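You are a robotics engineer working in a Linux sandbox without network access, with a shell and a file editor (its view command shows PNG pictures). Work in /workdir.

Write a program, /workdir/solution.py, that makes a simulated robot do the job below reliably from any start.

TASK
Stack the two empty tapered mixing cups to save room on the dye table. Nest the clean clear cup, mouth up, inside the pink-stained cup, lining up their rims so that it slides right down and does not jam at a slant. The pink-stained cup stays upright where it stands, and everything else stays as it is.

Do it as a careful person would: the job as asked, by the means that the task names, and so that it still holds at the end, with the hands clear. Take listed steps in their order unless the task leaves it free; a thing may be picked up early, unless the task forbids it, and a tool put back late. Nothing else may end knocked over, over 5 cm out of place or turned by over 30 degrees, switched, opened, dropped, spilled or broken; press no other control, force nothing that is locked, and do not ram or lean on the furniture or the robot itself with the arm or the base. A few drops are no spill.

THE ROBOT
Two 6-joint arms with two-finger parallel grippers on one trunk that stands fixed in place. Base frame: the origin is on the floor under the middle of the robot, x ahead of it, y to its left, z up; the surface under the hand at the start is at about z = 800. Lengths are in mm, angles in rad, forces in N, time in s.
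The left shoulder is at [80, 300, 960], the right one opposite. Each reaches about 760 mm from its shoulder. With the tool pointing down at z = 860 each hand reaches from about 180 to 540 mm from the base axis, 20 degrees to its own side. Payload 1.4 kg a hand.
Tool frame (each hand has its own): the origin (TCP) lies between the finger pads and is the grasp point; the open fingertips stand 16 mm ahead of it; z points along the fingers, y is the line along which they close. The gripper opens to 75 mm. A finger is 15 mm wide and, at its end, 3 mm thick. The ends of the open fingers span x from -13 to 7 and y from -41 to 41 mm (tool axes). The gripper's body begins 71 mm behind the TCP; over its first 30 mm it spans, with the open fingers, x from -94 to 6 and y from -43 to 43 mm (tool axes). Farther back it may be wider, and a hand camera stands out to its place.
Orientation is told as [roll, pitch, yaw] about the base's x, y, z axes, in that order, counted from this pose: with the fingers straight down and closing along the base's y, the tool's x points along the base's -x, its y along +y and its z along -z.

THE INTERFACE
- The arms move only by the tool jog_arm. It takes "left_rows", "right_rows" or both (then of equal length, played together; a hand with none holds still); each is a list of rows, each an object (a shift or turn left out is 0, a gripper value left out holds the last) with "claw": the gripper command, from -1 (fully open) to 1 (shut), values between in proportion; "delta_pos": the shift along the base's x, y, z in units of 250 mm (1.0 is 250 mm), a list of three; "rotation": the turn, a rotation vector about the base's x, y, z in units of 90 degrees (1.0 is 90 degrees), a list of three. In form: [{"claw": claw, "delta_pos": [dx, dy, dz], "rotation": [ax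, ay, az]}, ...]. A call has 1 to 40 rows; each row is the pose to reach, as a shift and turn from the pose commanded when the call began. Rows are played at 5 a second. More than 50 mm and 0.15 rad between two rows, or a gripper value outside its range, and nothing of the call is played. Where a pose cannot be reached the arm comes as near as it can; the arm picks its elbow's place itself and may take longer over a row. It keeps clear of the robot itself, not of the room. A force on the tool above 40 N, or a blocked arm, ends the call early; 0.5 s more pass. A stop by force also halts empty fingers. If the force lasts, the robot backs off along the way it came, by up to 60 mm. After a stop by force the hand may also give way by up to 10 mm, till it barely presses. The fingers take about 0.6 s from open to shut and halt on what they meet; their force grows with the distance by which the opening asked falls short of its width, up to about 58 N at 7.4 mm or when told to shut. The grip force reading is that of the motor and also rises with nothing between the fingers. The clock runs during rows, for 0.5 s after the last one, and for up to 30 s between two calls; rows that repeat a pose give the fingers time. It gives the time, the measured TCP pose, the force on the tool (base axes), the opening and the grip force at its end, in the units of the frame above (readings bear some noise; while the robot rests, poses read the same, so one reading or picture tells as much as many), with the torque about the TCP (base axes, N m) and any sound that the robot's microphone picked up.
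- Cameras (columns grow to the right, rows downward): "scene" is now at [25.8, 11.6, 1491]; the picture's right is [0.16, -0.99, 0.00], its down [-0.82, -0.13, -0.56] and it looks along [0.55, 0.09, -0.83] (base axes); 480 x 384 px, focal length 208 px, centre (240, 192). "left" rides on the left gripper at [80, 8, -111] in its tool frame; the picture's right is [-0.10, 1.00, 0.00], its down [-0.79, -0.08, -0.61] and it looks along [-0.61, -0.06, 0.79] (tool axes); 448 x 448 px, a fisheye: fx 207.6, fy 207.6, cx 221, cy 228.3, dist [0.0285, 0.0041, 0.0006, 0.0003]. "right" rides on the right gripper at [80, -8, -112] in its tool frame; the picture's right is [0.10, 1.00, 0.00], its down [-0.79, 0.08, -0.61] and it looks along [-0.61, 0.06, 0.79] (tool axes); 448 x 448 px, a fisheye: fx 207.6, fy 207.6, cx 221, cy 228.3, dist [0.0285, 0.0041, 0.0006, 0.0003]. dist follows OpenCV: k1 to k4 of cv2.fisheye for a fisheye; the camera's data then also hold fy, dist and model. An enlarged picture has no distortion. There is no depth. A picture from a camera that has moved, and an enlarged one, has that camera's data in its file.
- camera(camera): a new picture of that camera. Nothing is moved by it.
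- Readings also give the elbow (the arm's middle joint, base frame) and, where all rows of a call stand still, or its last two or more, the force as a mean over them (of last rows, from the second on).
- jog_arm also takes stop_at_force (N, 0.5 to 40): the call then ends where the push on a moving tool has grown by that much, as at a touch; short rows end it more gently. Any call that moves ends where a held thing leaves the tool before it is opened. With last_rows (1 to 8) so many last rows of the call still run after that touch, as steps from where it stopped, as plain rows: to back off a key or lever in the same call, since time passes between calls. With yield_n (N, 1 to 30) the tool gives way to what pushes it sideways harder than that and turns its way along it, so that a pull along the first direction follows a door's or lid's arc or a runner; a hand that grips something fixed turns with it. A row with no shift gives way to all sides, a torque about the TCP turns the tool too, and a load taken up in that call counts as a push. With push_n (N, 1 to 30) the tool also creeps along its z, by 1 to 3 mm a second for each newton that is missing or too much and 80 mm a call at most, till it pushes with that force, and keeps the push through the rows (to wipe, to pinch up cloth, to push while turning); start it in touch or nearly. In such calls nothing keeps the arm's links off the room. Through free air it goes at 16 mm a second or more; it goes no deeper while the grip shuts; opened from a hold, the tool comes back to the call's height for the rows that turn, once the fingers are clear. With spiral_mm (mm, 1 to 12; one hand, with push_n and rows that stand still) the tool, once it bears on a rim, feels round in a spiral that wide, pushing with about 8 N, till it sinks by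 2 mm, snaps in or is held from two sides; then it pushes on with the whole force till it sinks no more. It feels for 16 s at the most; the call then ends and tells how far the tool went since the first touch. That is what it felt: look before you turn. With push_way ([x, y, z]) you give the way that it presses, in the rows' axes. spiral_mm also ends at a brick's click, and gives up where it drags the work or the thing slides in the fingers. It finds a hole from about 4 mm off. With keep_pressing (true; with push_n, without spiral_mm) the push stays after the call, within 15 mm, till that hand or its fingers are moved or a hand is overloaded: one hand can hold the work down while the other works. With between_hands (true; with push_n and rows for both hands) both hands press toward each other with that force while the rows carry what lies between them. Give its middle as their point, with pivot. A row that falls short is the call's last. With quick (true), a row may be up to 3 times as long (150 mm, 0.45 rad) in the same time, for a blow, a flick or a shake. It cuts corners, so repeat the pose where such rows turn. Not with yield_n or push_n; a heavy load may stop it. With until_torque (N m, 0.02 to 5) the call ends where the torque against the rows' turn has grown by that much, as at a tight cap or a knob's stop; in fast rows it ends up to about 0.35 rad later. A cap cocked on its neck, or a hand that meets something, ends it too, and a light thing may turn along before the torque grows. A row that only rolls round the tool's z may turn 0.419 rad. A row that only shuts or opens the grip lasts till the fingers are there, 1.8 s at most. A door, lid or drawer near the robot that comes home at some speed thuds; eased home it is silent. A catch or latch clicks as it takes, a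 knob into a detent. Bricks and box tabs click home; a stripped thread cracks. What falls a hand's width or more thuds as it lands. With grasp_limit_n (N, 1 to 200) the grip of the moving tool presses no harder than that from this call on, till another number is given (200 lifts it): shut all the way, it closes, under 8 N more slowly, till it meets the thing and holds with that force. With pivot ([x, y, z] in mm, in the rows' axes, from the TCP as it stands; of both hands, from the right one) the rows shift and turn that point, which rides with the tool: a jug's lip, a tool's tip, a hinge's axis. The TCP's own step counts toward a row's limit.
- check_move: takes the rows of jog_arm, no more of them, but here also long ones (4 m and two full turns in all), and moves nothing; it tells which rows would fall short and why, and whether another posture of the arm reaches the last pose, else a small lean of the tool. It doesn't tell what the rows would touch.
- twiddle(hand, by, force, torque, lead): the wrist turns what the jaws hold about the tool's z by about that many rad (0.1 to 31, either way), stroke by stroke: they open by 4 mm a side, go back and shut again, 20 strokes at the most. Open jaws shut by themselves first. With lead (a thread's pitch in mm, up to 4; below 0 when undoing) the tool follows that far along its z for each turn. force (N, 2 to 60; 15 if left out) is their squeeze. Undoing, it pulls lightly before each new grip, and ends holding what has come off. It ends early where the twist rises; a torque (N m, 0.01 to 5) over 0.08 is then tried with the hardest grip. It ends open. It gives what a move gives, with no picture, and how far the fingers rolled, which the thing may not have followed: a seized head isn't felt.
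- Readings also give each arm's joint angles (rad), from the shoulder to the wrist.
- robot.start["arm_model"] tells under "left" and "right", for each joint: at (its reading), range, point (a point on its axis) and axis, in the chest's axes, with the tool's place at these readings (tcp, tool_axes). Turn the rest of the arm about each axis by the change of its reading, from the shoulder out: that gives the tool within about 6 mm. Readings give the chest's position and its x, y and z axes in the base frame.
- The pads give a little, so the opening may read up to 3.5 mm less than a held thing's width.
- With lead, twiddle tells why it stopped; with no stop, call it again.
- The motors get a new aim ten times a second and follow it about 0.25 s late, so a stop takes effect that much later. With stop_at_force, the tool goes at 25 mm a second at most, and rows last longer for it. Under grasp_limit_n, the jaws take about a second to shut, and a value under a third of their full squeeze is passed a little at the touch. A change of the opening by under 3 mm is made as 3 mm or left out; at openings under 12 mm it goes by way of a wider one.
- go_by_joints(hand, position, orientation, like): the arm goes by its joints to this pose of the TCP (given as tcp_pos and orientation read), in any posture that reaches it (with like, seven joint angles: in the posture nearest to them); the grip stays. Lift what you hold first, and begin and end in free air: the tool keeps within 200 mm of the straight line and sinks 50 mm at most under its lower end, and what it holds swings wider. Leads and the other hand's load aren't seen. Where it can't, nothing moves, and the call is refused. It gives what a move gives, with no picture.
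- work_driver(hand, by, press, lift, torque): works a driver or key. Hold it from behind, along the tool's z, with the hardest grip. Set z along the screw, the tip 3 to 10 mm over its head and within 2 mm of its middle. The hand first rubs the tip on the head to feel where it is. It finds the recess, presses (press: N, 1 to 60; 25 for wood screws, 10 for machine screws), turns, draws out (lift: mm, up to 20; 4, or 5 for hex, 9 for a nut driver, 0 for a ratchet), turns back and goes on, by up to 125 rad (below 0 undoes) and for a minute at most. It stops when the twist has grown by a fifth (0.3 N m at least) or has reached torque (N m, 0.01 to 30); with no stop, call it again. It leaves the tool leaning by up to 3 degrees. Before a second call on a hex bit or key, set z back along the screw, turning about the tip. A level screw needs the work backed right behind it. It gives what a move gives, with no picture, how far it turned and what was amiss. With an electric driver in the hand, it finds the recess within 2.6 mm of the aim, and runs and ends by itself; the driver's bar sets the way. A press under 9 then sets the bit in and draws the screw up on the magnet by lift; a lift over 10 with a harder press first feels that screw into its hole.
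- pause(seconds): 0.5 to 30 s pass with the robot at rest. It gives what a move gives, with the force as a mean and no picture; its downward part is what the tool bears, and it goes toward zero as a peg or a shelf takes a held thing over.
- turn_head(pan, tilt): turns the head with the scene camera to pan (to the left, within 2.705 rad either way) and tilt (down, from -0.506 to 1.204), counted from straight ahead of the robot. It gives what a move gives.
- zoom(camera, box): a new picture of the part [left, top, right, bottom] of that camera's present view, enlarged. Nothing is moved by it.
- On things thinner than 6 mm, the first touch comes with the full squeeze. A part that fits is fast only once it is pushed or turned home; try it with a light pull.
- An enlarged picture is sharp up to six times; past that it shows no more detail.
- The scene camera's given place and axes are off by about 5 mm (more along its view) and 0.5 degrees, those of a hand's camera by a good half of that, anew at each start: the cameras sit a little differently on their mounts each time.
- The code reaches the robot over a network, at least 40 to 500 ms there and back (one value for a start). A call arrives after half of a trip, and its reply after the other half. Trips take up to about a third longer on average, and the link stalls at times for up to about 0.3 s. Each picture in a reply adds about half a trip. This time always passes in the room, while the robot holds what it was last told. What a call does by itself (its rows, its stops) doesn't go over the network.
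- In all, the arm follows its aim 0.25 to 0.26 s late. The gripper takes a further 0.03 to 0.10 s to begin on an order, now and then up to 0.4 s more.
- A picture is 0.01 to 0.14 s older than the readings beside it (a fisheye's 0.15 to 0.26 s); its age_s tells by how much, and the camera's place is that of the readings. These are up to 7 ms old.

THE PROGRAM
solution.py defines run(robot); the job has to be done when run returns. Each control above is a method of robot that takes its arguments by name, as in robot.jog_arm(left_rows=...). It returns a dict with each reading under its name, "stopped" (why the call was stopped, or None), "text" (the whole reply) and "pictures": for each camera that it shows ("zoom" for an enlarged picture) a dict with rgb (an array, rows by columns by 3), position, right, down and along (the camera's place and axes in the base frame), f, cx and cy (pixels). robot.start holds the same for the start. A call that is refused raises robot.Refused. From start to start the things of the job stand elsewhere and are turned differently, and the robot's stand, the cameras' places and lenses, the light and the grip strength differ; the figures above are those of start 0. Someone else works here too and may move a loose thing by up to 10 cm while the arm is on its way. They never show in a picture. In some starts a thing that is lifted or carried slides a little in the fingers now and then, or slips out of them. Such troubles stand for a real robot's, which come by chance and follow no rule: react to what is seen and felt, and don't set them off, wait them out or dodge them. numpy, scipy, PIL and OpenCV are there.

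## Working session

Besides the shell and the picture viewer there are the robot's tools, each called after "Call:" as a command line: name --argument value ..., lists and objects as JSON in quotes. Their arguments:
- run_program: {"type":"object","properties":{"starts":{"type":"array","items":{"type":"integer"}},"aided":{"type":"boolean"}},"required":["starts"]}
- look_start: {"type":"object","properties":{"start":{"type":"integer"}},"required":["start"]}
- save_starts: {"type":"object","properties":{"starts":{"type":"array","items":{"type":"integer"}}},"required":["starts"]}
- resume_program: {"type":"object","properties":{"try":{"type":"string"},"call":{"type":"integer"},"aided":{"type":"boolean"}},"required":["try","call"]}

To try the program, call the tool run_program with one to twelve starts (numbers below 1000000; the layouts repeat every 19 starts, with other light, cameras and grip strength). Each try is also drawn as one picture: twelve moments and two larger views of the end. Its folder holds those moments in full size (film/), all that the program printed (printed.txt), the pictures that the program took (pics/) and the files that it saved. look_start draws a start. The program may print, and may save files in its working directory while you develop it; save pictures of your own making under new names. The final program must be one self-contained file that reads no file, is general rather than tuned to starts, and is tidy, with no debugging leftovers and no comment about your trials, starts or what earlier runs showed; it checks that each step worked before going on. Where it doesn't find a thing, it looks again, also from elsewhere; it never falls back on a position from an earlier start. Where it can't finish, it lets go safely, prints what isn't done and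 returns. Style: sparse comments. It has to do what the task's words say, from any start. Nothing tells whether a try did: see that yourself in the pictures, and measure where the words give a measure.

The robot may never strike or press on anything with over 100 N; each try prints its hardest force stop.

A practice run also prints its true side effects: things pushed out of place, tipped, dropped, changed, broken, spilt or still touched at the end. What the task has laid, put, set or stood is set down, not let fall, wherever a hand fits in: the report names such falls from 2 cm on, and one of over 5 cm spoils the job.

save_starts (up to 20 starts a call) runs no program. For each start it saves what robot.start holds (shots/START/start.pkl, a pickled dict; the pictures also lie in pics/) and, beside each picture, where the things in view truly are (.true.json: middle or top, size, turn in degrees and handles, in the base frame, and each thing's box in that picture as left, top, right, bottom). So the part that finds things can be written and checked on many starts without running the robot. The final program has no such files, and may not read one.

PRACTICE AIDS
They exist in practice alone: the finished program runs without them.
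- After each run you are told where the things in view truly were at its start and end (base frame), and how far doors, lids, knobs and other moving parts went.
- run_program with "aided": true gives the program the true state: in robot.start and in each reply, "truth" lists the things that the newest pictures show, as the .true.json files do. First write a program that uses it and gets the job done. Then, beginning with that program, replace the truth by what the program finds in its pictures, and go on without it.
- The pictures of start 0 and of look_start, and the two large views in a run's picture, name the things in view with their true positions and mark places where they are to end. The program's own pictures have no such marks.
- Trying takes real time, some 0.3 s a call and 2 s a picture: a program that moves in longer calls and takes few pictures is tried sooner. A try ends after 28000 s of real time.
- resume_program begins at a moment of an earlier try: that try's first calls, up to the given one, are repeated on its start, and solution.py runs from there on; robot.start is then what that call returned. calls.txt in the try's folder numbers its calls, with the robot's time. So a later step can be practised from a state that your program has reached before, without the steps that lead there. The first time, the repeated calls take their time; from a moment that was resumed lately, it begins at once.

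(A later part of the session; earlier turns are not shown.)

View /tmp/a.png

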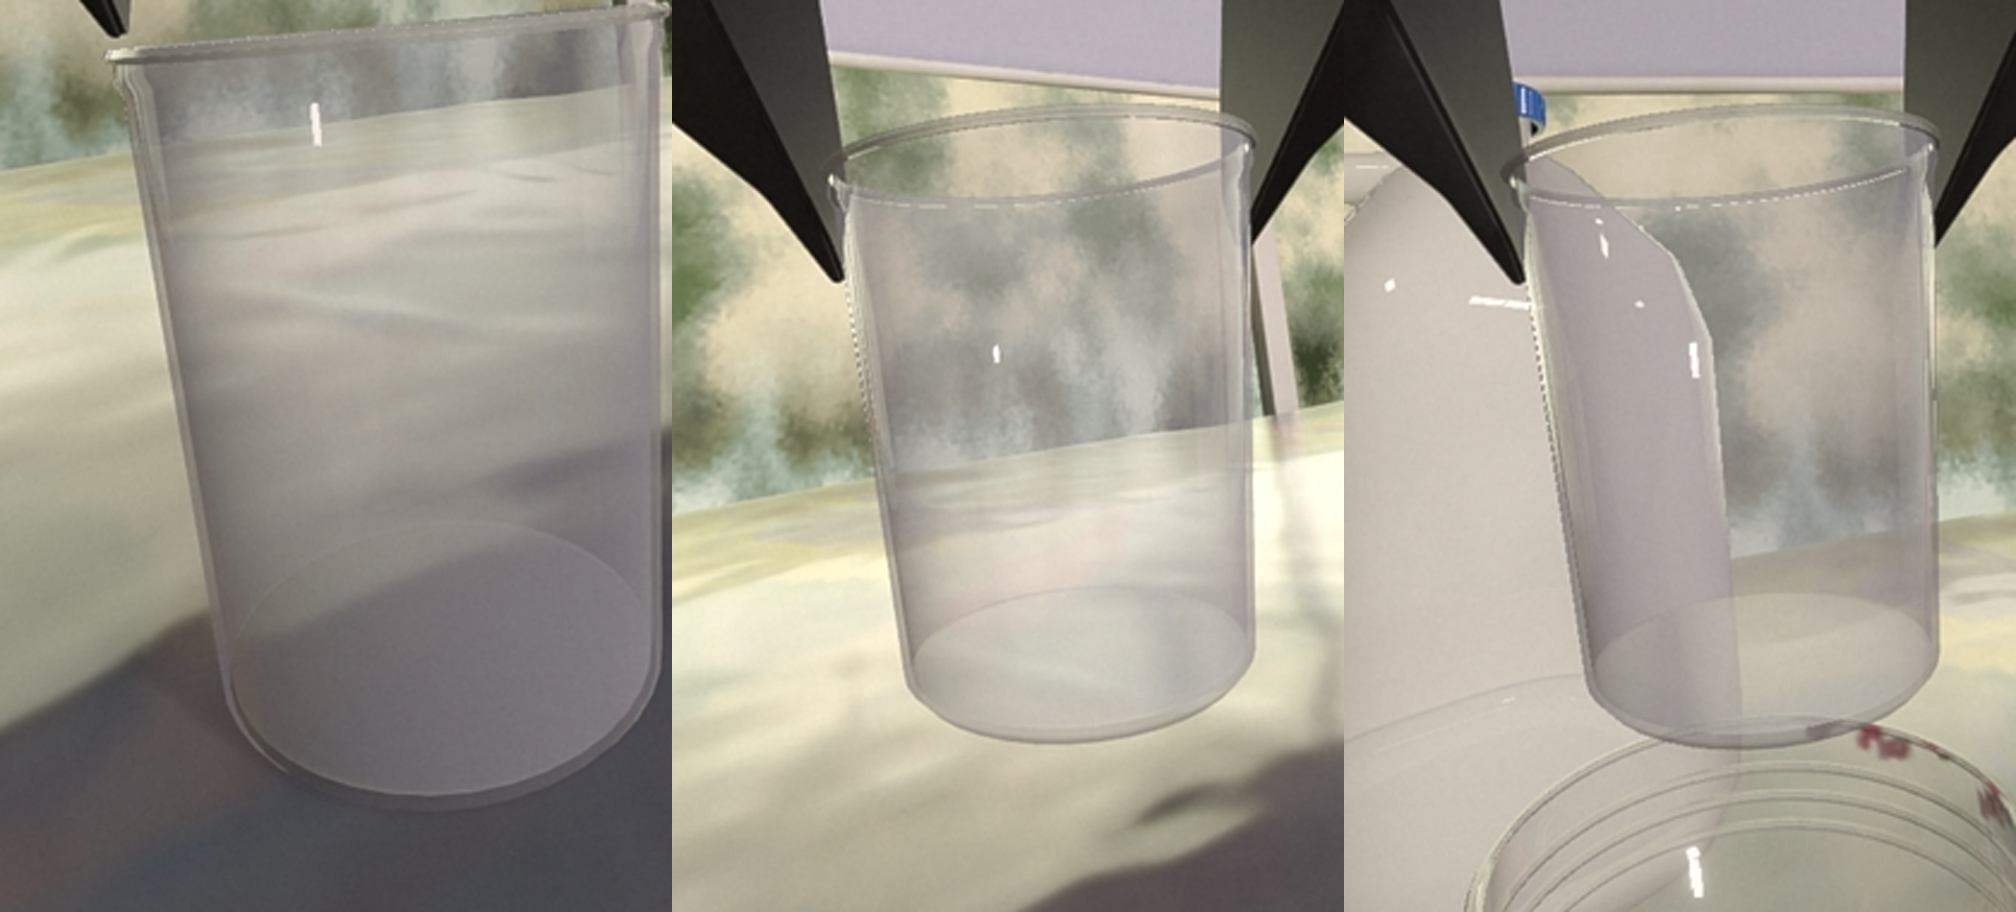

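```bash
cd /workdir && ls dev runs && cat dev/core.py
```

```text
dev:
base.py
core.py
e1.py
e2.py
e3.py
e4.py
e5.py
e6.py
fingerfit.py
log.py
mont.py
shapefit.py
show.py
vis.py

runs:
002_start0
003_start0
004_start0
005_start0
006_start0
007_start0
008_start1
008_start12
008_start14
008_start6
009_start0
009_start12
"""Nest the clear mixing cup in the pink-stained one. Lengths in mm, angles in rad."""
import cv2
import numpy as np
from scipy import ndimage
from scipy.spatial.transform import Rotation as Rot

TABLE = 800.0
UP = np.array([0.0, 0.0, 1.0])
TOOL_DOWN = np.diag([-1.0, 1.0, -1.0])

# Wall radii at foot and top, the floor's edge (radius, height), and the rings (radius, height).
CLEAR = dict(height=80.0, foot=28.0, top=37.0, sole=(28.2, 2.0), rings=[(37.1, 79.6)])
STAINED = dict(height=83.0, foot=31.0, top=40.3, sole=(29.5, 1.0),
               rings=[(40.5, 83.0), (40.4, 74.0), (40.3, 69.0), (40.3, 64.0)])
RING_TUBE = 1.05

# A finger's outline from the hand camera: tool x, y outside the pad, tool z; and point counts.
FINGER = [((6, 4.0, 16), (6, 8.5, -8.4), 7), ((6, 8.5, -8.4), (6, 23.8, -45), 7),
          ((6, 0.0, 16), (-5.8, 0.0, 16), 3), ((-5.8, 0.0, 16), (-45, 2.4, -27), 10)]

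ACROSS = np.arange(-10, 10.1, 0.5)
JOINT_LAG = np.array([4.5, 15.0, 14.0, 12.0, 7.0, 4.5]) / 1000


def unit(v):
    return v / np.linalg.norm(v, axis=-1, keepdims=True)


def turn(vector):
    return Rot.from_rotvec(vector).as_matrix()


def turn_between(a, b):
    w = np.cross(a, b)
    return turn(w * np.arctan2(np.linalg.norm(w), a @ b) / max(np.linalg.norm(w), 1e-12))


def rotvec(R):
    return Rot.from_matrix(R).as_rotvec()


def tool_axes(roll, pitch, yaw):
    return Rot.from_euler('xyz', [roll, pitch, yaw]).as_matrix() @ TOOL_DOWN


def grid(*ranges):
    return np.stack(np.meshgrid(*ranges), -1).reshape(-1, len(ranges)).astype(float)


# ---------------------------------------------------------------- pictures

def project(pic, points):
    d = np.asarray(points, float) - pic['position']
    x, y, z = d @ pic['right'], d @ pic['down'], d @ pic['along']
    if 'dist' in pic:
        r = np.hypot(x, y) + 1e-9
        a = np.arctan2(r, z)
        scale = a * np.polyval([*pic['dist'][::-1], 1], a * a) / r
    else:
        scale = 1 / np.maximum(z, 1.0)
    return np.stack([pic['cx'] + pic['f'] * x * scale,
                     pic['cy'] + pic.get('fy', pic['f']) * y * scale], -1)


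def sample(image, at):
    at = at.astype(np.float32) - 0.5
    return cv2.remap(image, at[..., 0], at[..., 1], cv2.INTER_LINEAR,
                     borderMode=cv2.BORDER_REPLICATE)


class Lines:
    """Points on a thing's visible lines, with tangents, tube radii and part numbers."""

    def __init__(self, parts):
        self.points = np.vstack([p for p, _, _ in parts])
        self.tangents = np.vstack([np.broadcast_to(t, p.shape) for p, t, _ in parts])
        self.tube = np.concatenate([np.full(len(p), w) for p, _, w in parts])
        self.part = np.concatenate([np.full(len(p), i) for i, (p, _, _) in enumerate(parts)])


class Cup:
    def __init__(self, shape, foot, axis=UP, score=0.0):
        self.shape, self.score = shape, score
        self.foot, self.axis = np.array(foot, float), np.array(axis, float)

    @property
    def middle(self):
        return self.foot + self.axis * self.shape['height'] / 2

    @property
    def mouth(self):
        return self.foot + self.axis * self.shape['height']

    def moved(self, shift=0.0, R=np.eye(3), about=0.0):
        return Cup(self.shape, R @ (self.foot - about) + about + shift, R @ self.axis, self.score)

    def lines(self, eye):
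        """The floor's edge, the two sides and the rings, as they show from eye."""
        shape, foot, axis = self.shape, self.foot, self.axis
        above = (eye - foot) @ axis
        toward = eye - foot - above * axis
        e1 = unit(toward)
        e2 = np.cross(axis, e1)

        def ring(a):
            return np.outer(np.cos(a), e1) + np.outer(np.sin(a), e2)

        slope = (shape['top'] - shape['foot']) / shape['height']
        side = np.arccos(np.clip((shape['foot'] + slope * above) / np.linalg.norm(toward), -0.9, 0.9))
        r, z = shape['sole']
        a = np.linspace(-side, side, 26)
        parts = [(foot + z * axis + r * ring(a), ring(a + np.pi / 2), 0.0)]
        z = np.linspace(8, shape['rings'][-1][1] - 6, 20)[:, None]
        for e in ring(np.array([-side, side])):
            parts.append((foot + z * axis + (shape['foot'] + slope * z) * e, unit(axis + slope * e), 0.0))
        for i, (r, z) in enumerate(shape['rings']):
            a = np.linspace(-np.pi, np.pi, 28 if i else 56, endpoint=False)
            parts.append((foot + z * axis + r * ring(a), ring(a + np.pi / 2), RING_TUBE))
        return Lines(parts)


class View:
    """A picture, prepared for matching lines against its edges."""

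    def __init__(self, pic):
        self.pic, self.eye = pic, np.array(pic['position'], float)
        grey = 20 * np.sqrt(pic['rgb'].astype(np.float32).mean(2) + 8)
        self.grey = cv2.GaussianBlur(grey, (0, 0), 0.8)
        slopes = np.abs(cv2.Sobel(cv2.blur(self.grey, (1, 7)), cv2.CV_32F, 1, 0, ksize=1))
        self.grain = max(0.3, float(np.percentile(slopes, 40)))
        self.maps = {}

    def strength(self, slope):
        return slope ** 2 / (slope ** 2 + (3 * self.grain) ** 2)

    def trace(self, lines):
        at = project(self.pic, lines.points)
        along = unit(project(self.pic, lines.points + 0.2 * lines.tangents) - at + 1e-9)
        return at, along, np.c_[-along[:, 1], along[:, 0]]

    def edge_maps(self, spread):
        """Thinned edges in twelve directions, widened by spread pixels."""
        if spread not in self.maps:
            angles = np.arange(12) * np.pi / 12
            normals = np.c_[np.cos(angles), np.sin(angles)]
            y, x = np.mgrid[-7:8, -7:8]
            slopes = []
            for c, s in normals:
                n, t = x * c + y * s, y * c - x * s
                kernel = n * np.exp(-n * n / 1.2 - t * t / 18)
                slopes.append(np.abs(cv2.filter2D(self.grey, -1, kernel / (kernel * n).sum())))
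            best = np.max(slopes, 0)
            pixels = np.dstack(np.indices(best.shape)[::-1]) + 0.5
            disc = cv2.getStructuringElement(cv2.MORPH_ELLIPSE, (2 * spread + 1,) * 2)
            maps = []
            for n, m in zip(normals, slopes):
                crest = (m >= sample(m, pixels + n)) & (m >= sample(m, pixels - n)) & (m > 0.8 * best)
                edges = cv2.dilate((self.strength(m) * crest).astype(np.float32), disc)
                maps.append(np.pad(cv2.GaussianBlur(edges, (0, 0), spread / 2), 1, constant_values=0.25))
            self.maps[spread] = np.array(maps)
        return self.maps[spread]

    def match(self, lines, shifts, spread):
        """A rough score for each shift of the lines."""
        normal = self.trace(lines)[2]
        way = np.round(np.arctan2(normal[:, 1], normal[:, 0]) / np.pi * 12).astype(int) % 12
        maps = self.edge_maps(spread)
        at = project(self.pic, lines.points + shifts[:, None]).astype(int) + 1
        return maps[way, at[..., 1].clip(0, maps.shape[1] - 1),
                    at[..., 0].clip(0, maps.shape[2] - 1)].mean(1)

    def evidence(self, lines):
        """Edge or ring strength across each point, and how each point moves across with x, y, z."""
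        at, along, normal = self.trace(lines)
        gain = np.stack([((project(self.pic, lines.points + 0.1 * e) - at) * normal).sum(1) * 10
                         for e in np.eye(3)], 1)

        def slope(offset):
            c = at[:, None] + (ACROSS + offset)[..., None] * normal[:, None]
            n, t = 0.75 * normal[:, None], along[:, None]
            return sum(sample(self.grey, c + k * t + n) - sample(self.grey, c + k * t - n)
                       for k in (-3, -1.5, 0, 1.5, 3)) / 7.5

        half = np.maximum(lines.tube * np.linalg.norm(gain, axis=1), 1.4)[:, None]
        a, b = slope(-half), slope(half)
        ridge = np.maximum(np.abs(a - b) / 2 - np.abs(a + b) / 4, 0)
        d = np.where(lines.tube[:, None] > 0, ridge, np.abs(slope(0 * half)))
        crest = d >= ndimage.maximum_filter1d(d, 7, axis=1)
        rank = np.sqrt(d / (ndimage.maximum_filter1d(d, 21, axis=1) + 1e-6))
        seen = ((at > 3) & (at < np.array(self.grey.shape[::-1]) - 3)).all(1)
        return self.strength(d) * crest * rank * seen[:, None], gain, seen


def pull_to_edges(strength, J, prior, rest, width):
    """The step that draws points with motion J to nearby edges, and how well each then lies."""
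    x = np.zeros(J.shape[1])
    for _ in range(8):
        w = strength * np.exp(-0.5 * ((ACROSS - (J @ x)[:, None]) / width) ** 2)
        total = w.sum(1)
        aim = w @ ACROSS / (total + 1e-9)
        weight = total / (total + 0.25) / width ** 2
        x = np.linalg.solve(J.T @ (weight[:, None] * J) + np.diag(prior), J.T @ (weight * aim) + prior * rest)
    return x, (strength * np.exp(-0.5 * (ACROSS - (J @ x)[:, None]) ** 2)).max(1)


def best_shifts(shifts, scores, count, apart):
    scores, chosen = scores.copy(), []
    while len(chosen) < count and scores.max() > 0:
        chosen.append(shifts[scores.argmax()])
        scores[np.linalg.norm(shifts - chosen[-1], axis=1) < apart] = 0
    return chosen


def fit_cup(view, guess, lean=0.2, rise=30.0):
    """The cup's pose near guess; lean and rise tell how far its axis and height are in doubt."""
    cup = guess
    prior = 1 / np.array([30, 30, rise, lean, lean, lean]) ** 2
    for width in (3.0, 2.0, 1.2, 0.8):
        lines = cup.lines(view.eye)
        strength, gain, seen = view.evidence(lines)
        J = np.c_[gain, np.cross(lines.points - cup.middle, gain)]
        rest = np.r_[guess.middle - cup.middle, np.cross(cup.axis, guess.axis)]
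        x, hit = pull_to_edges(strength, J, prior, rest, width)
        cup = cup.moved(x[:3], turn(x[3:]), cup.middle)
    cup.score = hit.sum() / max(seen.sum(), 0.8 * len(seen))
    cup.parts = np.array([hit[lines.part == k].mean() for k in range(lines.part.max() + 1)])
    cup.hit = hit
    return cup


def search_cup(view, guess, reach, lean=0.2, count=8):
    steps = np.arange(-reach, reach + 1, 3)
    shifts = grid(steps, steps, steps)
    scores = view.match(guess.lines(view.eye), shifts, 3)
    fits = [fit_cup(view, guess.moved(s), lean) for s in best_shifts(shifts, scores, count, 7)]
    return max(fits, key=lambda cup: cup.score)


def search_table(view, shape, centre, half, count):
    """The likeliest places of an upright cup in a patch of the table."""
    tile = grid(np.arange(-48, 48, 3), np.arange(-48, 48, 3), [0])
    places, scores = [], []
    for corner in grid(*[np.arange(48 - h, h + 48, 96) for h in half], [0]):
        foot = np.r_[centre[:2], TABLE] + corner
        places.append(foot + tile)
        scores.append(view.match(Cup(shape, foot).lines(view.eye), tile, 1))
    places = best_shifts(np.vstack(places), np.concatenate(scores), count, 12)
    return sorted((fit_cup(view, Cup(shape, p), 0.003, 0.3) for p in places), key=lambda c: -c.score)


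def finger_lines(tcp, R, opening):
    parts = []
    for a, b, count in FINGER:
        for side in (-1, 1):
            start, end = ((np.add(p, [0, opening / 2, 0]) * [1, side, 1]) @ R.T + tcp for p in (a, b))
            share = (np.arange(count)[:, None] + 0.5) / count
            parts.append((start + share * (end - start), unit(end - start), 0.0))
    return Lines(parts)


def fit_fingers(view, tcp, R, opening):
    """How far the fingers show from where they should, and how well they match."""
    steps = np.arange(-12, 12.1, 1.5)
    shifts = grid(steps, steps, steps)
    scores = view.match(finger_lines(tcp, R, opening), shifts, 3)
    fits = []
    for shift in best_shifts(shifts, scores, 4, 4):
        for width in (3.0, 1.5, 0.8):
            strength, gain, _ = view.evidence(finger_lines(tcp + shift, R, opening))
            x, hit = pull_to_edges(strength, gain, np.full(3, 0.05), -shift, width)
            shift = shift + x
        fits.append((shift, hit.mean()))
    return max(fits, key=lambda fit: fit[1])


# ---------------------------------------------------------------- the arm

class Chain:
    """An arm's kinematics."""

    def __init__(self, model, chest, chest_axes):
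        self.used = [i for i, axis in enumerate(model['axis']) if np.any(axis)]
        self.at = np.array(model['at'])[self.used]
        self.low, self.high = np.array(model['range'])[self.used].T
        self.point = np.array(model['point'])[self.used] @ chest_axes + chest
        self.axis = unit(np.array(model['axis'], float)[self.used] @ chest_axes)
        self.tcp = np.array(model['tcp']) @ chest_axes + chest
        self.tool = Rot.from_matrix((np.array(model['tool_axes']) @ chest_axes).T).as_matrix()

    def forward(self, q):
        R, t, axes, points = np.eye(3), np.zeros(3), [], []
        for step, point, axis in zip(turn(self.axis * (q - self.at)[:, None]), self.point, self.axis):
            axes.append(R @ axis)
            points.append(R @ point + t)
            t, R = R @ (point - step @ point) + t, R @ step
        return R @ self.tcp + t, R @ self.tool, np.array(axes), np.array(points)

    def inverse(self, tcp, R, q):
        """Joint angles for a pose, and by how much they miss it."""
        for _ in range(60):
            p, now, axes, points = self.forward(q)
            error = np.r_[tcp - p, 200 * rotvec(R @ now.T)]
            if np.linalg.norm(error) < 0.01:
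                break
            J = np.vstack([np.cross(axes, p - points).T, 200 * axes.T])
            step = np.linalg.solve(J.T @ J + 25 * np.eye(6), J.T @ error)
            q = np.clip(q + step * min(1, 0.3 / (np.abs(step).max() + 1e-12)), self.low, self.high)
        return q, np.linalg.norm(error)


class Arm:
    """Moves a hand along straight lines, leading each joint by its lag from friction."""

    def __init__(self, robot, side):
        start = robot.start
        self.robot, self.side = robot, side
        self.chain = Chain(start['arm_model'][side], np.array(start['chest position']),
                           np.array(start['chest axes']))
        self.read(start)
        self.asked = self.tcp, self.R

    def read(self, reply):
        self.reply = reply
        self.tcp = np.array(reply[self.side + '_tcp_pos'], float)
        self.R = tool_axes(*reply[self.side + '_orientation'])
        self.opening = reply[self.side + '_opening']
        self.squeeze = reply[self.side + '_gripper_force']
        joints = np.array(reply[self.side + '_joint angles'])[self.chain.used]
        self.q = self.chain.inverse(self.tcp, self.R, joints)[0]

    def play(self, poses, claw=None, **options):
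        """Command the poses in turn; tells why that was stopped, or None."""
        for first in range(0, len(poses), 40):
            part = poses[first:first + 40]
            rows = [{'delta_pos': ((p - self.asked[0]) / 250).tolist(),
                     'rotation': (rotvec(R @ self.asked[1].T) / (np.pi / 2)).tolist()} for p, R in part]
            if claw is not None:
                rows = [dict(row, claw=claw) for row in rows]
            reply = self.robot.jog_arm(**{self.side + '_rows': rows}, **options)
            self.read(reply)
            if reply['stopped']:
                self.asked = self.tcp, self.R
                return reply['stopped']
            self.asked = part[-1]
        return None

    def move(self, tcp, R, step=20.0, claw=None, **options):
        shift, spin = tcp - self.tcp, rotvec(R @ self.R.T)
        length = max(np.linalg.norm(shift) / step, np.linalg.norm(spin) / 0.08)
        count = int(np.ceil(1.5 * length)) + 1
        lead = self.chain.inverse(*self.asked, self.q)[0] - self.q
        most = JOINT_LAG * (1.2 if np.linalg.norm(shift) > 8 else 2.0)
        q = anchor = self.q
        poses = [self.asked]
        for u in np.arange(1, count + 1) / count:
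            u = u * u * (3 - 2 * u)
            q = self.chain.inverse(self.tcp + u * shift, turn(u * spin) @ self.R, q)[0]
            moving = np.abs(q - anchor) > 0.1 * JOINT_LAG
            way = np.sign(q - anchor)
            lead = np.where(moving, way * np.clip(way * lead, 0.8 * JOINT_LAG, most), lead)
            anchor = np.where(moving, q, anchor)
            (p0, R0), (p1, R1) = poses[-1], self.chain.forward(q + lead)[:2]
            w = rotvec(R1 @ R0.T)
            pieces = int(max(np.linalg.norm(p1 - p0) / min(45, step + 10), np.linalg.norm(w) / 0.13)) + 1
            poses += [(p0 + k * (p1 - p0), turn(k * w) @ R0) for k in np.arange(1, pieces + 1) / pieces]
        return self.play(poses[1:] + poses[-1:] * 2, claw, **options)

    def settle(self, tcp, R, within=1.0, tries=4, step=8.0):
        stopped = self.move(tcp, R, step)
        for _ in range(tries):
            if stopped or np.linalg.norm(tcp - self.tcp) < within:
                break
            stopped = self.move(tcp, R, step)
        return stopped

    def grip(self, claw, rows=4, **options):
        return self.play([self.asked] * rows, claw, **options)


class Eye:
    """A camera, and enlarged pictures of chosen places in its view."""

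    def __init__(self, robot, name):
        self.robot, self.name = robot, name
        self.pic = robot.start['pictures'][name]

    def look(self):
        self.pic = self.robot.camera(camera=self.name)['pictures'][self.name]
        return self.pic

    def enlarge(self, pic, points):
        """The picture around points, for a camera placed as in pic."""
        size = np.array(pic['rgb'].shape[1::-1], float)
        at = project(pic, points).clip(0, size)
        share = np.clip((np.ptp(at, axis=0) / size).max(), 1 / 6, 0.9)
        corner = np.clip((at.min(0) + at.max(0) - share * size) / 2, 0, (1 - share) * size)
        box = [*corner, *(corner + share * size)]
        return self.robot.zoom(camera=self.name, box=[float(v) for v in box])['pictures']['zoom']


def around(cup, margin):
    """Points that enclose a cup with a margin."""
    e1 = unit(np.cross(cup.axis, [0.6, 0.8, 0.0] if abs(cup.axis[2]) > 0.5 else UP))
    a = np.arange(8) * np.pi / 4
    ring = np.outer(np.cos(a), e1) + np.outer(np.sin(a), np.cross(cup.axis, e1))
    return np.vstack([cup.foot - margin * cup.axis + (cup.shape['foot'] + margin) * ring,
                      cup.mouth + margin * cup.axis + (cup.shape['top'] + margin) * ring])


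class HandEye(Eye):
    """A hand's camera. Its pictures are placed so that they agree with the hand's readings."""

    def __init__(self, robot, arm):
        super().__init__(robot, arm.side)
        self.arm = arm
        self.place = (self.pic['position'] - arm.tcp) @ arm.R
        self.axes = np.array([self.pic[k] for k in ('right', 'down', 'along')]) @ arm.R
        self.error = np.zeros(3)

    def placed(self):
        right, down, along = self.axes @ self.arm.R.T
        position = self.arm.tcp + self.arm.R @ (self.place - self.error)
        return dict(self.pic, position=position, right=right, down=down, along=along)

    def view(self, points):
        placed = self.placed()
        pic = self.enlarge(placed, points)
        now = np.array([pic[k] for k in ('right', 'down', 'along')])
        R = Rot.from_matrix(now.T @ self.axes).as_matrix()
        self.arm.tcp, self.arm.R = pic['position'] - R @ self.place, R
        self.arm.q = self.arm.chain.inverse(self.arm.tcp, R, self.arm.q)[0]
        return View(dict(pic, position=pic['position'] - R @ self.error))

    def calibrate(self):
        arm = self.arm
        points = finger_lines(arm.tcp, arm.R, arm.opening).points
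        view = self.view(np.vstack([points + s for s in grid([-8, 8], [-8, 8], [-8, 8])]))
        shift, score = fit_fingers(view, arm.tcp, arm.R, arm.opening)
        if score > 0.55:
            self.error = self.error + shift @ arm.R
        return score
```

```bash
cd /workdir && cat dev/log.py dev/e6.py dev/show.py dev/shapefit.py
```

```text
import pickle
np.set_printoptions(precision=1, suppress=True, linewidth=200)
class Spy:
    def __init__(s, robot):
        s.r = robot; s.start = robot.start; s.Refused = robot.Refused; s.truth = {}; s.pics = []; s.n = 0; s.last = robot.start; s.note(robot.start)
    def note(s, r):
        for t in r.get('truth') or []:
            if 'cup' in t['name']: s.truth[t['name'].split()[0]] = t
        if 'left_tcp_pos' in r: s.last = r
        for k, p in (r.get('pictures') or {}).items():
            s.pics.append(dict(call=s.n, cam=k, pic=p, truth=dict(s.truth), last={a: b for a, b in s.last.items() if a not in ('pictures', 'truth', 'text')}))
    def __getattr__(s, name):
        def f(**k):
            r = getattr(s.r, name)(**k); s.n += 1; s.note(r)
            if r.get('stopped'): print('STOP', s.n, r['stopped'][:110])
            return r
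        return f
    def t(s, name='clear'):
        t = s.truth.get(name)
        return f"[true {name} {t['centre']} tilt {t['tilt']} z {t['foot_top_z']}]" if t else ''
    def save(s): pickle.dump(s.pics, open('pics.pkl', 'wb'))
def run(robot):
    robot = Spy(robot)
    try: job(robot)
    finally: robot.save()
def job(robot):
    arm = Arm(robot, 'left'); eye = HandEye(robot, arm); head = Eye(robot, 'scene')
    robot.turn_head(pan=0.0, tilt=0.85); head.look()
    v = View(head.enlarge(head.pic, [[400,250,800],[400,-250,800],[800,200,880],[800,-200,880]]))
    found = {}
    for n, sh in (('clear', CLEAR), ('stained', STAINED)):
        c = search_table(v, sh, [590, 0], [240, 288], 6)
        print(n, [(a.foot[:2], round(a.score, 2)) for a in c[:3]], robot.t(n))
        found[n] = c[0]
    for n in found:
        found[n] = search_table(View(head.enlarge(head.pic, around(found[n], 10))), found[n].shape, found[n].foot, [10, 10], 1)[0] if 0 else fit_cup(View(head.enlarge(head.pic, around(found[n], 10))), found[n], 0.003, 0.3)
        print(n, found[n].foot, round(found[n].score, 2))
    cup, goal = found['clear'], found['stained']
    pitch = np.radians(64); G = np.array([-5., 0, 2])
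    def facing(X): return tool_axes(0, -pitch, np.arctan2(X[1]-300, X[0]-60))
    R = facing(cup.foot)
    arm.move(arm.tcp+70*UP, arm.R)
    arm.move(cup.mouth-R@G+70*UP, R)
    print('calib', eye.calibrate(), eye.error)
    Q = np.eye(3)
    for h, reach in ((45, 24), (24, 9), (24, 6), (0, 6)):
        P = cup.mouth-R@G+h*UP
        arm.settle(P, Q.T@R, within=0.8 if h < 30 else 3)
        guess = cup.moved(0, Q.T, arm.tcp)
        f = search_cup(eye.view(around(guess, reach)), guess, reach)
        Q = turn_between(f.axis, UP); cup = f.moved(0, Q, arm.tcp)
        print(h, 'err', (arm.tcp-P)@R, 'cup', cup.mouth, 'lean', np.degrees(f.axis[:2]), 'in tool', (f.mouth-arm.tcp)@arm.R, round(f.score, 2), robot.t())
    def held(f0):
        g = Cup(CLEAR, arm.tcp+arm.R@f0[0], arm.R@f0[1])
        f = search_cup(eye.view(around(g, 12)), g, 12)
        print('  held', arm.tcp, 'in tool', (f.mouth-arm.tcp)@arm.R, np.degrees(f.axis@arm.R-f0[1]), round(f.score, 2), arm.opening, arm.squeeze, robot.t())
        return f
    f0 = ((f.foot-arm.tcp)@arm.R, f.axis@arm.R)
    arm.grip(1, 8, grasp_limit_n=10); held(f0)
    for i in range(3):
        if arm.move(arm.tcp+33*UP, Q.T@R, 10): break
        f = held(f0)
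    R = facing(goal.foot)
    if arm.move(goal.mouth+97*UP-R@G, Q.T@R, 12): held(f0); return
    for h in (97, 60, 30, 17):
        f = held(f0); g = goal.moved(0, Q.T, arm.tcp)
        s = search_cup(eye.view(around(g, 15)), g, 15, lean=0.03)
        goal = s.moved(0, Q, arm.tcp); f = f.moved(0, Q, arm.tcp)
        print('  goal', goal.mouth, np.degrees(s.axis[:2]), round(s.score, 2), 'gap', f.mouth-goal.mouth, robot.t('stained'))
        if arm.settle(arm.tcp+goal.mouth+h*UP-f.mouth, Q.T@R, 1.5): break
    held(f0); print(robot.t('stained'))
    arm.grip(-1, 5); held(f0)
    arm.move(arm.tcp+50*UP, arm.R, 8); eye.view(around(goal, 15)); print(robot.t(), robot.t('stained'))
    arm.move(arm.tcp+[-100,100,50], arm.R); head.enlarge(head.pic, around(goal, 10))
import pickle,sys,cv2,numpy as np
d=pickle.load(open(sys.argv[1]+'/pics.pkl','rb')); idx=[int(i) for i in sys.argv[4:]]; cols=int(sys.argv[2]); h=int(sys.argv[3])
print([(i,p['call'],p['cam'][0],int(p['pic']['f'])) for i,p in enumerate(d)])
ims=[]
for i in idx:
    im=d[i]['pic']['rgb'][:,:,::-1]
    if im.shape[0]==im.shape[1]: im=im[::-1,::-1]
    im=cv2.resize(im,(h,int(h*im.shape[0]/im.shape[1]))); im=np.pad(im,((0,h-im.shape[0]),(0,0),(0,0))); cv2.putText(im,str(i),(3,16),0,.6,(0,255,255),2); ims.append(im)
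while len(ims)%cols: ims.append(np.zeros_like(ims[0]))
if ims: cv2.imwrite('/tmp/a.png',np.vstack([np.hstack(ims[i:i+cols]) for i in range(0,len(ims),cols)]))
exec(open('dev/base.py').read()); exec(open('dev/vis.py').read())
import pickle,time,copy
from scipy.optimize import least_squares
np.set_printoptions(precision=2,suppress=True,linewidth=200)
res=pickle.load(open('/tmp/res.pkl','rb'))
def pack(sh): return np.r_[sh['foot'],sh['top'],np.array(sh['rings'])[:,:2].ravel()]
def unpack(x,sh):
    s=copy.deepcopy(sh); s['foot'],s['top']=x[:2]; s['rings']=[(x[2+2*i],x[3+2*i],r[2]) for i,r in enumerate(sh['rings'])]; return s
for name,sh in (('clear',CLEAR),('stained',STAINED)):
    R=[(View(p),f,tag,c) for p,n,f,tag,c in res if n==name]
    for it in range(7):
        obs=[]
        for i,(v,f,tag,c) in enumerate(R):
            f=locate(v,sh,f['foot'],f['axis'],reach=6,count=4); R[i]=(v,f,tag,c)
            P,T,W,K=outline(sh,f['foot'],f['axis'],v.eye); u,n,ff,seen=v.profiles(P,T,W,OFFS)
            sg=2.5 if it<3 else 1.3
            w=ff*np.exp(-.5*(OFFS/sg)**2); tot=w.sum(1); aim=w@OFFS/(tot+1e-9)
            obs.append((u+aim[:,None]*n,n,np.sqrt(tot/(tot+.25))))
        x0=pack(sh); m=len(x0)
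        def fun(x):
            s=unpack(x,sh); out=[]
            for i,((v,f,tag,c),(u,n,w)) in enumerate(zip(R,obs)):
                y=x[m+5*i:m+5*i+5]; ax=tilt(f['axis'],np.r_[y[3:]/80,0]); foot=f['foot']+y[:3]
                out.append(w*((project(v.pic,outline(s,foot,ax,v.eye)[0])-u)*n).sum(1))
                if not tag.startswith('hand'): out.append((foot-c)/4); out.append(ax[:2]/0.004)
            return np.concatenate(out)
        r=least_squares(fun,np.r_[x0,np.zeros(5*len(R))],loss='soft_l1',max_nfev=6)
        sh=unpack(r.x,sh)
        for i,(v,f,tag,c) in enumerate(R):
            y=r.x[m+5*i:m+5*i+5]; f['axis']=tilt(f['axis'],np.r_[y[3:]/80,0]); f['foot']=f['foot']+y[:3]
        print(name,pack(sh),np.mean([f['score'] for _,f,_,_ in R]))
    for v,f,tag,c in R:
        f=refine(v,sh,f['foot'],f['axis'])
        print(tag,f['foot']+80*f['axis']-c-[0,0,80],np.degrees(f['axis'][:2]),'%.2f'%f['score'],np.array(f['parts']))
    cv2.imwrite(f'/tmp/{name}.png',draw(v,sh,f,3)[170:1100,250:1100])
cv2.imwrite('/tmp/a.png',np.hstack([cv2.imread('/tmp/clear.png'),cv2.imread('/tmp/stained.png')]))
```

```bash
cd /workdir && cat runs/009_start0/printed.txt | cut -c1-220; python3 dev/show.py runs/009_start0 3 520 14 20 26 32 38 44 | cut -c1-1500
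```

```text
clear [(array([579.5, -90.8]), np.float64(0.82)), (array([ 420.3, -169.1]), np.float64(0.56)), (array([642.8,  96.2]), np.float64(0.53))] [true clear [587.0, -89.0, 840.0] tilt 0 z [800.0, 880.0]]
stained [(array([643.6,  98.2]), np.float64(0.54)), (array([643.6,  98.2]), np.float64(0.54)), (array([643.7,  98.1]), np.float64(0.53))] [true stained [652.0, 102.0, 841.0] tilt 0 z [800.0, 883.0]]
clear [579.8 -90.8 799.5] 0.78
stained [642.9  97.8 799.6] 0.62
calib 0.9783285647556769 [ 0.2  4.2 -6.5]
45 err [ 1.1 -1.5 -1.4] cup [597.7 -98.3 883.6] lean [6.2 0.1] in tool [26.   4.  36.4] 0.76 [true clear [587.0, -89.0, 840.0] tilt 0 z [800.0, 880.0]]
24 err [ 5.6  0.7 -0.3] cup [591.3 -93.3 883.9] lean [3.7 0.6] in tool [13.9 -0.3  6.2] 0.55 [true clear [587.0, -89.0, 840.0] tilt 0 z [800.0, 880.0]]
24 err [-4.4  1.4  0.3] cup [588.7 -89.1 885.2] lean [0.6 1.9] in tool [21.5  0.7  8.6] 0.63 [true clear [588.0, -87.0, 840.0] tilt 0 z [800.0, 880.0]]
0 err [ 1.7  0.7 -0.6] cup [588.  -88.6 886.1] lean [0.2 2.2] in tool [-7.2 -0.7  1.3] 0.65 [true clear [588.0, -87.0, 840.0] tilt 0 z [800.0, 880.0]]
  held [585.  -85.1 880.5] in tool [-7.4 -0.5  1.8] [ 0.1 -0.5 -0.1] 0.54 70.7 6.9 [true clear [589.0, -86.0, 840.0] tilt 0 z [800.0, 881.0]]
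  held [583.  -82.  906.9] in tool [-7.3 -0.6  1.7] [ 0.  -0.5 -0.1] 0.57 70.7 7.1 [true clear [586.0, -83.0, 866.0] tilt 1 z [826.0, 907.0]]
  held [582.5 -82.  939.2] in tool [-8.6 -0.2  3. ] [-0.1 -0.3  0.2] 0.59 70.7 6.5 [true clear [586.0, -83.0, 899.0] tilt 0 z [858.0, 939.0]]
  held [582.9 -81.3 970.2] in tool [-7.2 -0.8  1.4] [ 0.1 -0.6 -0.2] 0.56 70.7 6.8 [true clear [586.0, -83.0, 930.0] tilt 0 z [889.0, 970.0]]
  held [636.6 102.1 971. ] in tool [-7.3 -0.4  1.4] [ 0.2 -0.4 -0.4] 0.55 71.1 6.9 [true clear [639.0, 100.0, 933.0] tilt 1 z [892.0, 974.0]]
  goal [654.3 104.  884.8] [-3.   3.7] 0.45 gap [-13.6  -3.7  92.1] [true stained [652.0, 102.0, 841.0] tilt 0 z [800.0, 883.0]]
  held [649.6 106.6 975.3] in tool [-8.5 -0.1  0.9] [ 0.  -0.2 -0.1] 0.54 69.7 7.5 [true clear [652.0, 107.0, 937.0] tilt 1 z [896.0, 978.0]]
  goal [654.  102.  884.2] [-1.9  4.2] 0.45 gap [-0.1  2.9 98.4] [true stained [652.0, 102.0, 841.0] tilt 0 z [800.0, 883.0]]
  held [649.9 103.3 939.2] in tool [-9.2 -0.8  3. ] [ 0.6  0.1 -1.3] 0.59 69.7 7.9 [true clear [652.0, 104.0, 902.0] tilt 2 z [860.0, 943.0]]
  goal [656.6  99.7 883.3] [-1.2  2. ] 0.53 gap [-0.6  0.7 62.9] [true stained [652.0, 102.0, 841.0] tilt 0 z [800.0, 883.0]]
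  held [650.3 102.  907.2] in tool [-6.2 -0.3 -0.3] [ 1.  -0.3 -1.9] 0.54 69.7 7.5 [true clear [653.0, 103.0, 868.0] tilt 2 z [827.0, 910.0]]
  goal [650.7 100.4 888. ] [-3.3  2.7] 0.55 gap [ 1.8  0.4 24.9] [true stained [652.0, 102.0, 841.0] tilt 0 z [800.0, 883.0]]
  held [648.5 101.9 901. ] in tool [-7.  -0.1  0.6] [ 0.9 -0.2 -1.7] 0.6 69.7 7.5 [true clear [651.0, 103.0, 864.0] tilt 2 z [822.0, 905.0]]
[true stained [652.0, 102.0, 841.0] tilt 0 z [800.0, 883.0]]
  held [648.5 101.8 901. ] in tool [5.6 0.  7.4] [-0.2 -0.2  0.5] 0.51 75.1 0.1 [true clear [652.0, 103.0, 848.0] tilt 0 z [808.0, 888.0]]
[true clear [652.0, 103.0, 848.0] tilt 0 z [808.0, 889.0]] [true stained [652.0, 103.0, 841.0] tilt 0 z [800.0, 883.0]]
[(0, 0, 's', 208), (1, 0, 'r', 207), (2, 0, 'l', 207), (3, 2, 's', 208), (4, 3, 'z', 737), (5, 4, 'z', 1248), (6, 5, 'z', 1248), (7, 8, 'z', 252), (8, 10, 'z', 104), (9, 16, 'z', 345), (10, 22, 'z', 339), (11, 28, 'z', 389), (12, 30, 'z', 306), (13, 32, 'z', 306), (14, 34, 'z', 306), (15, 36, 'z', 306), (16, 38, 'z', 311), (17, 39, 'z', 159), (18, 44, 'z', 311), (19, 45, 'z', 158), (20, 51, 'z', 311), (21, 52, 'z', 104), (22, 58, 'z', 310), (23, 59, 'z', 149), (24, 61, 'z', 311), (25, 63, 'z', 311), (26, 65, 'z', 104), (27, 67, 'z', 1248)]Traceback (most recent call last):
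  File "/workdir/dev/show.py", line 6, in <module>
    im=d[i]['pic']['rgb'][:,:,::-1]
       ~^^^
IndexError: list index out of range
```

```bash
cd /workdir && python3 dev/show.py runs/009_start0 3 520 9 11 14 17 21 25 >/dev/null
```

```text
(no output)
```

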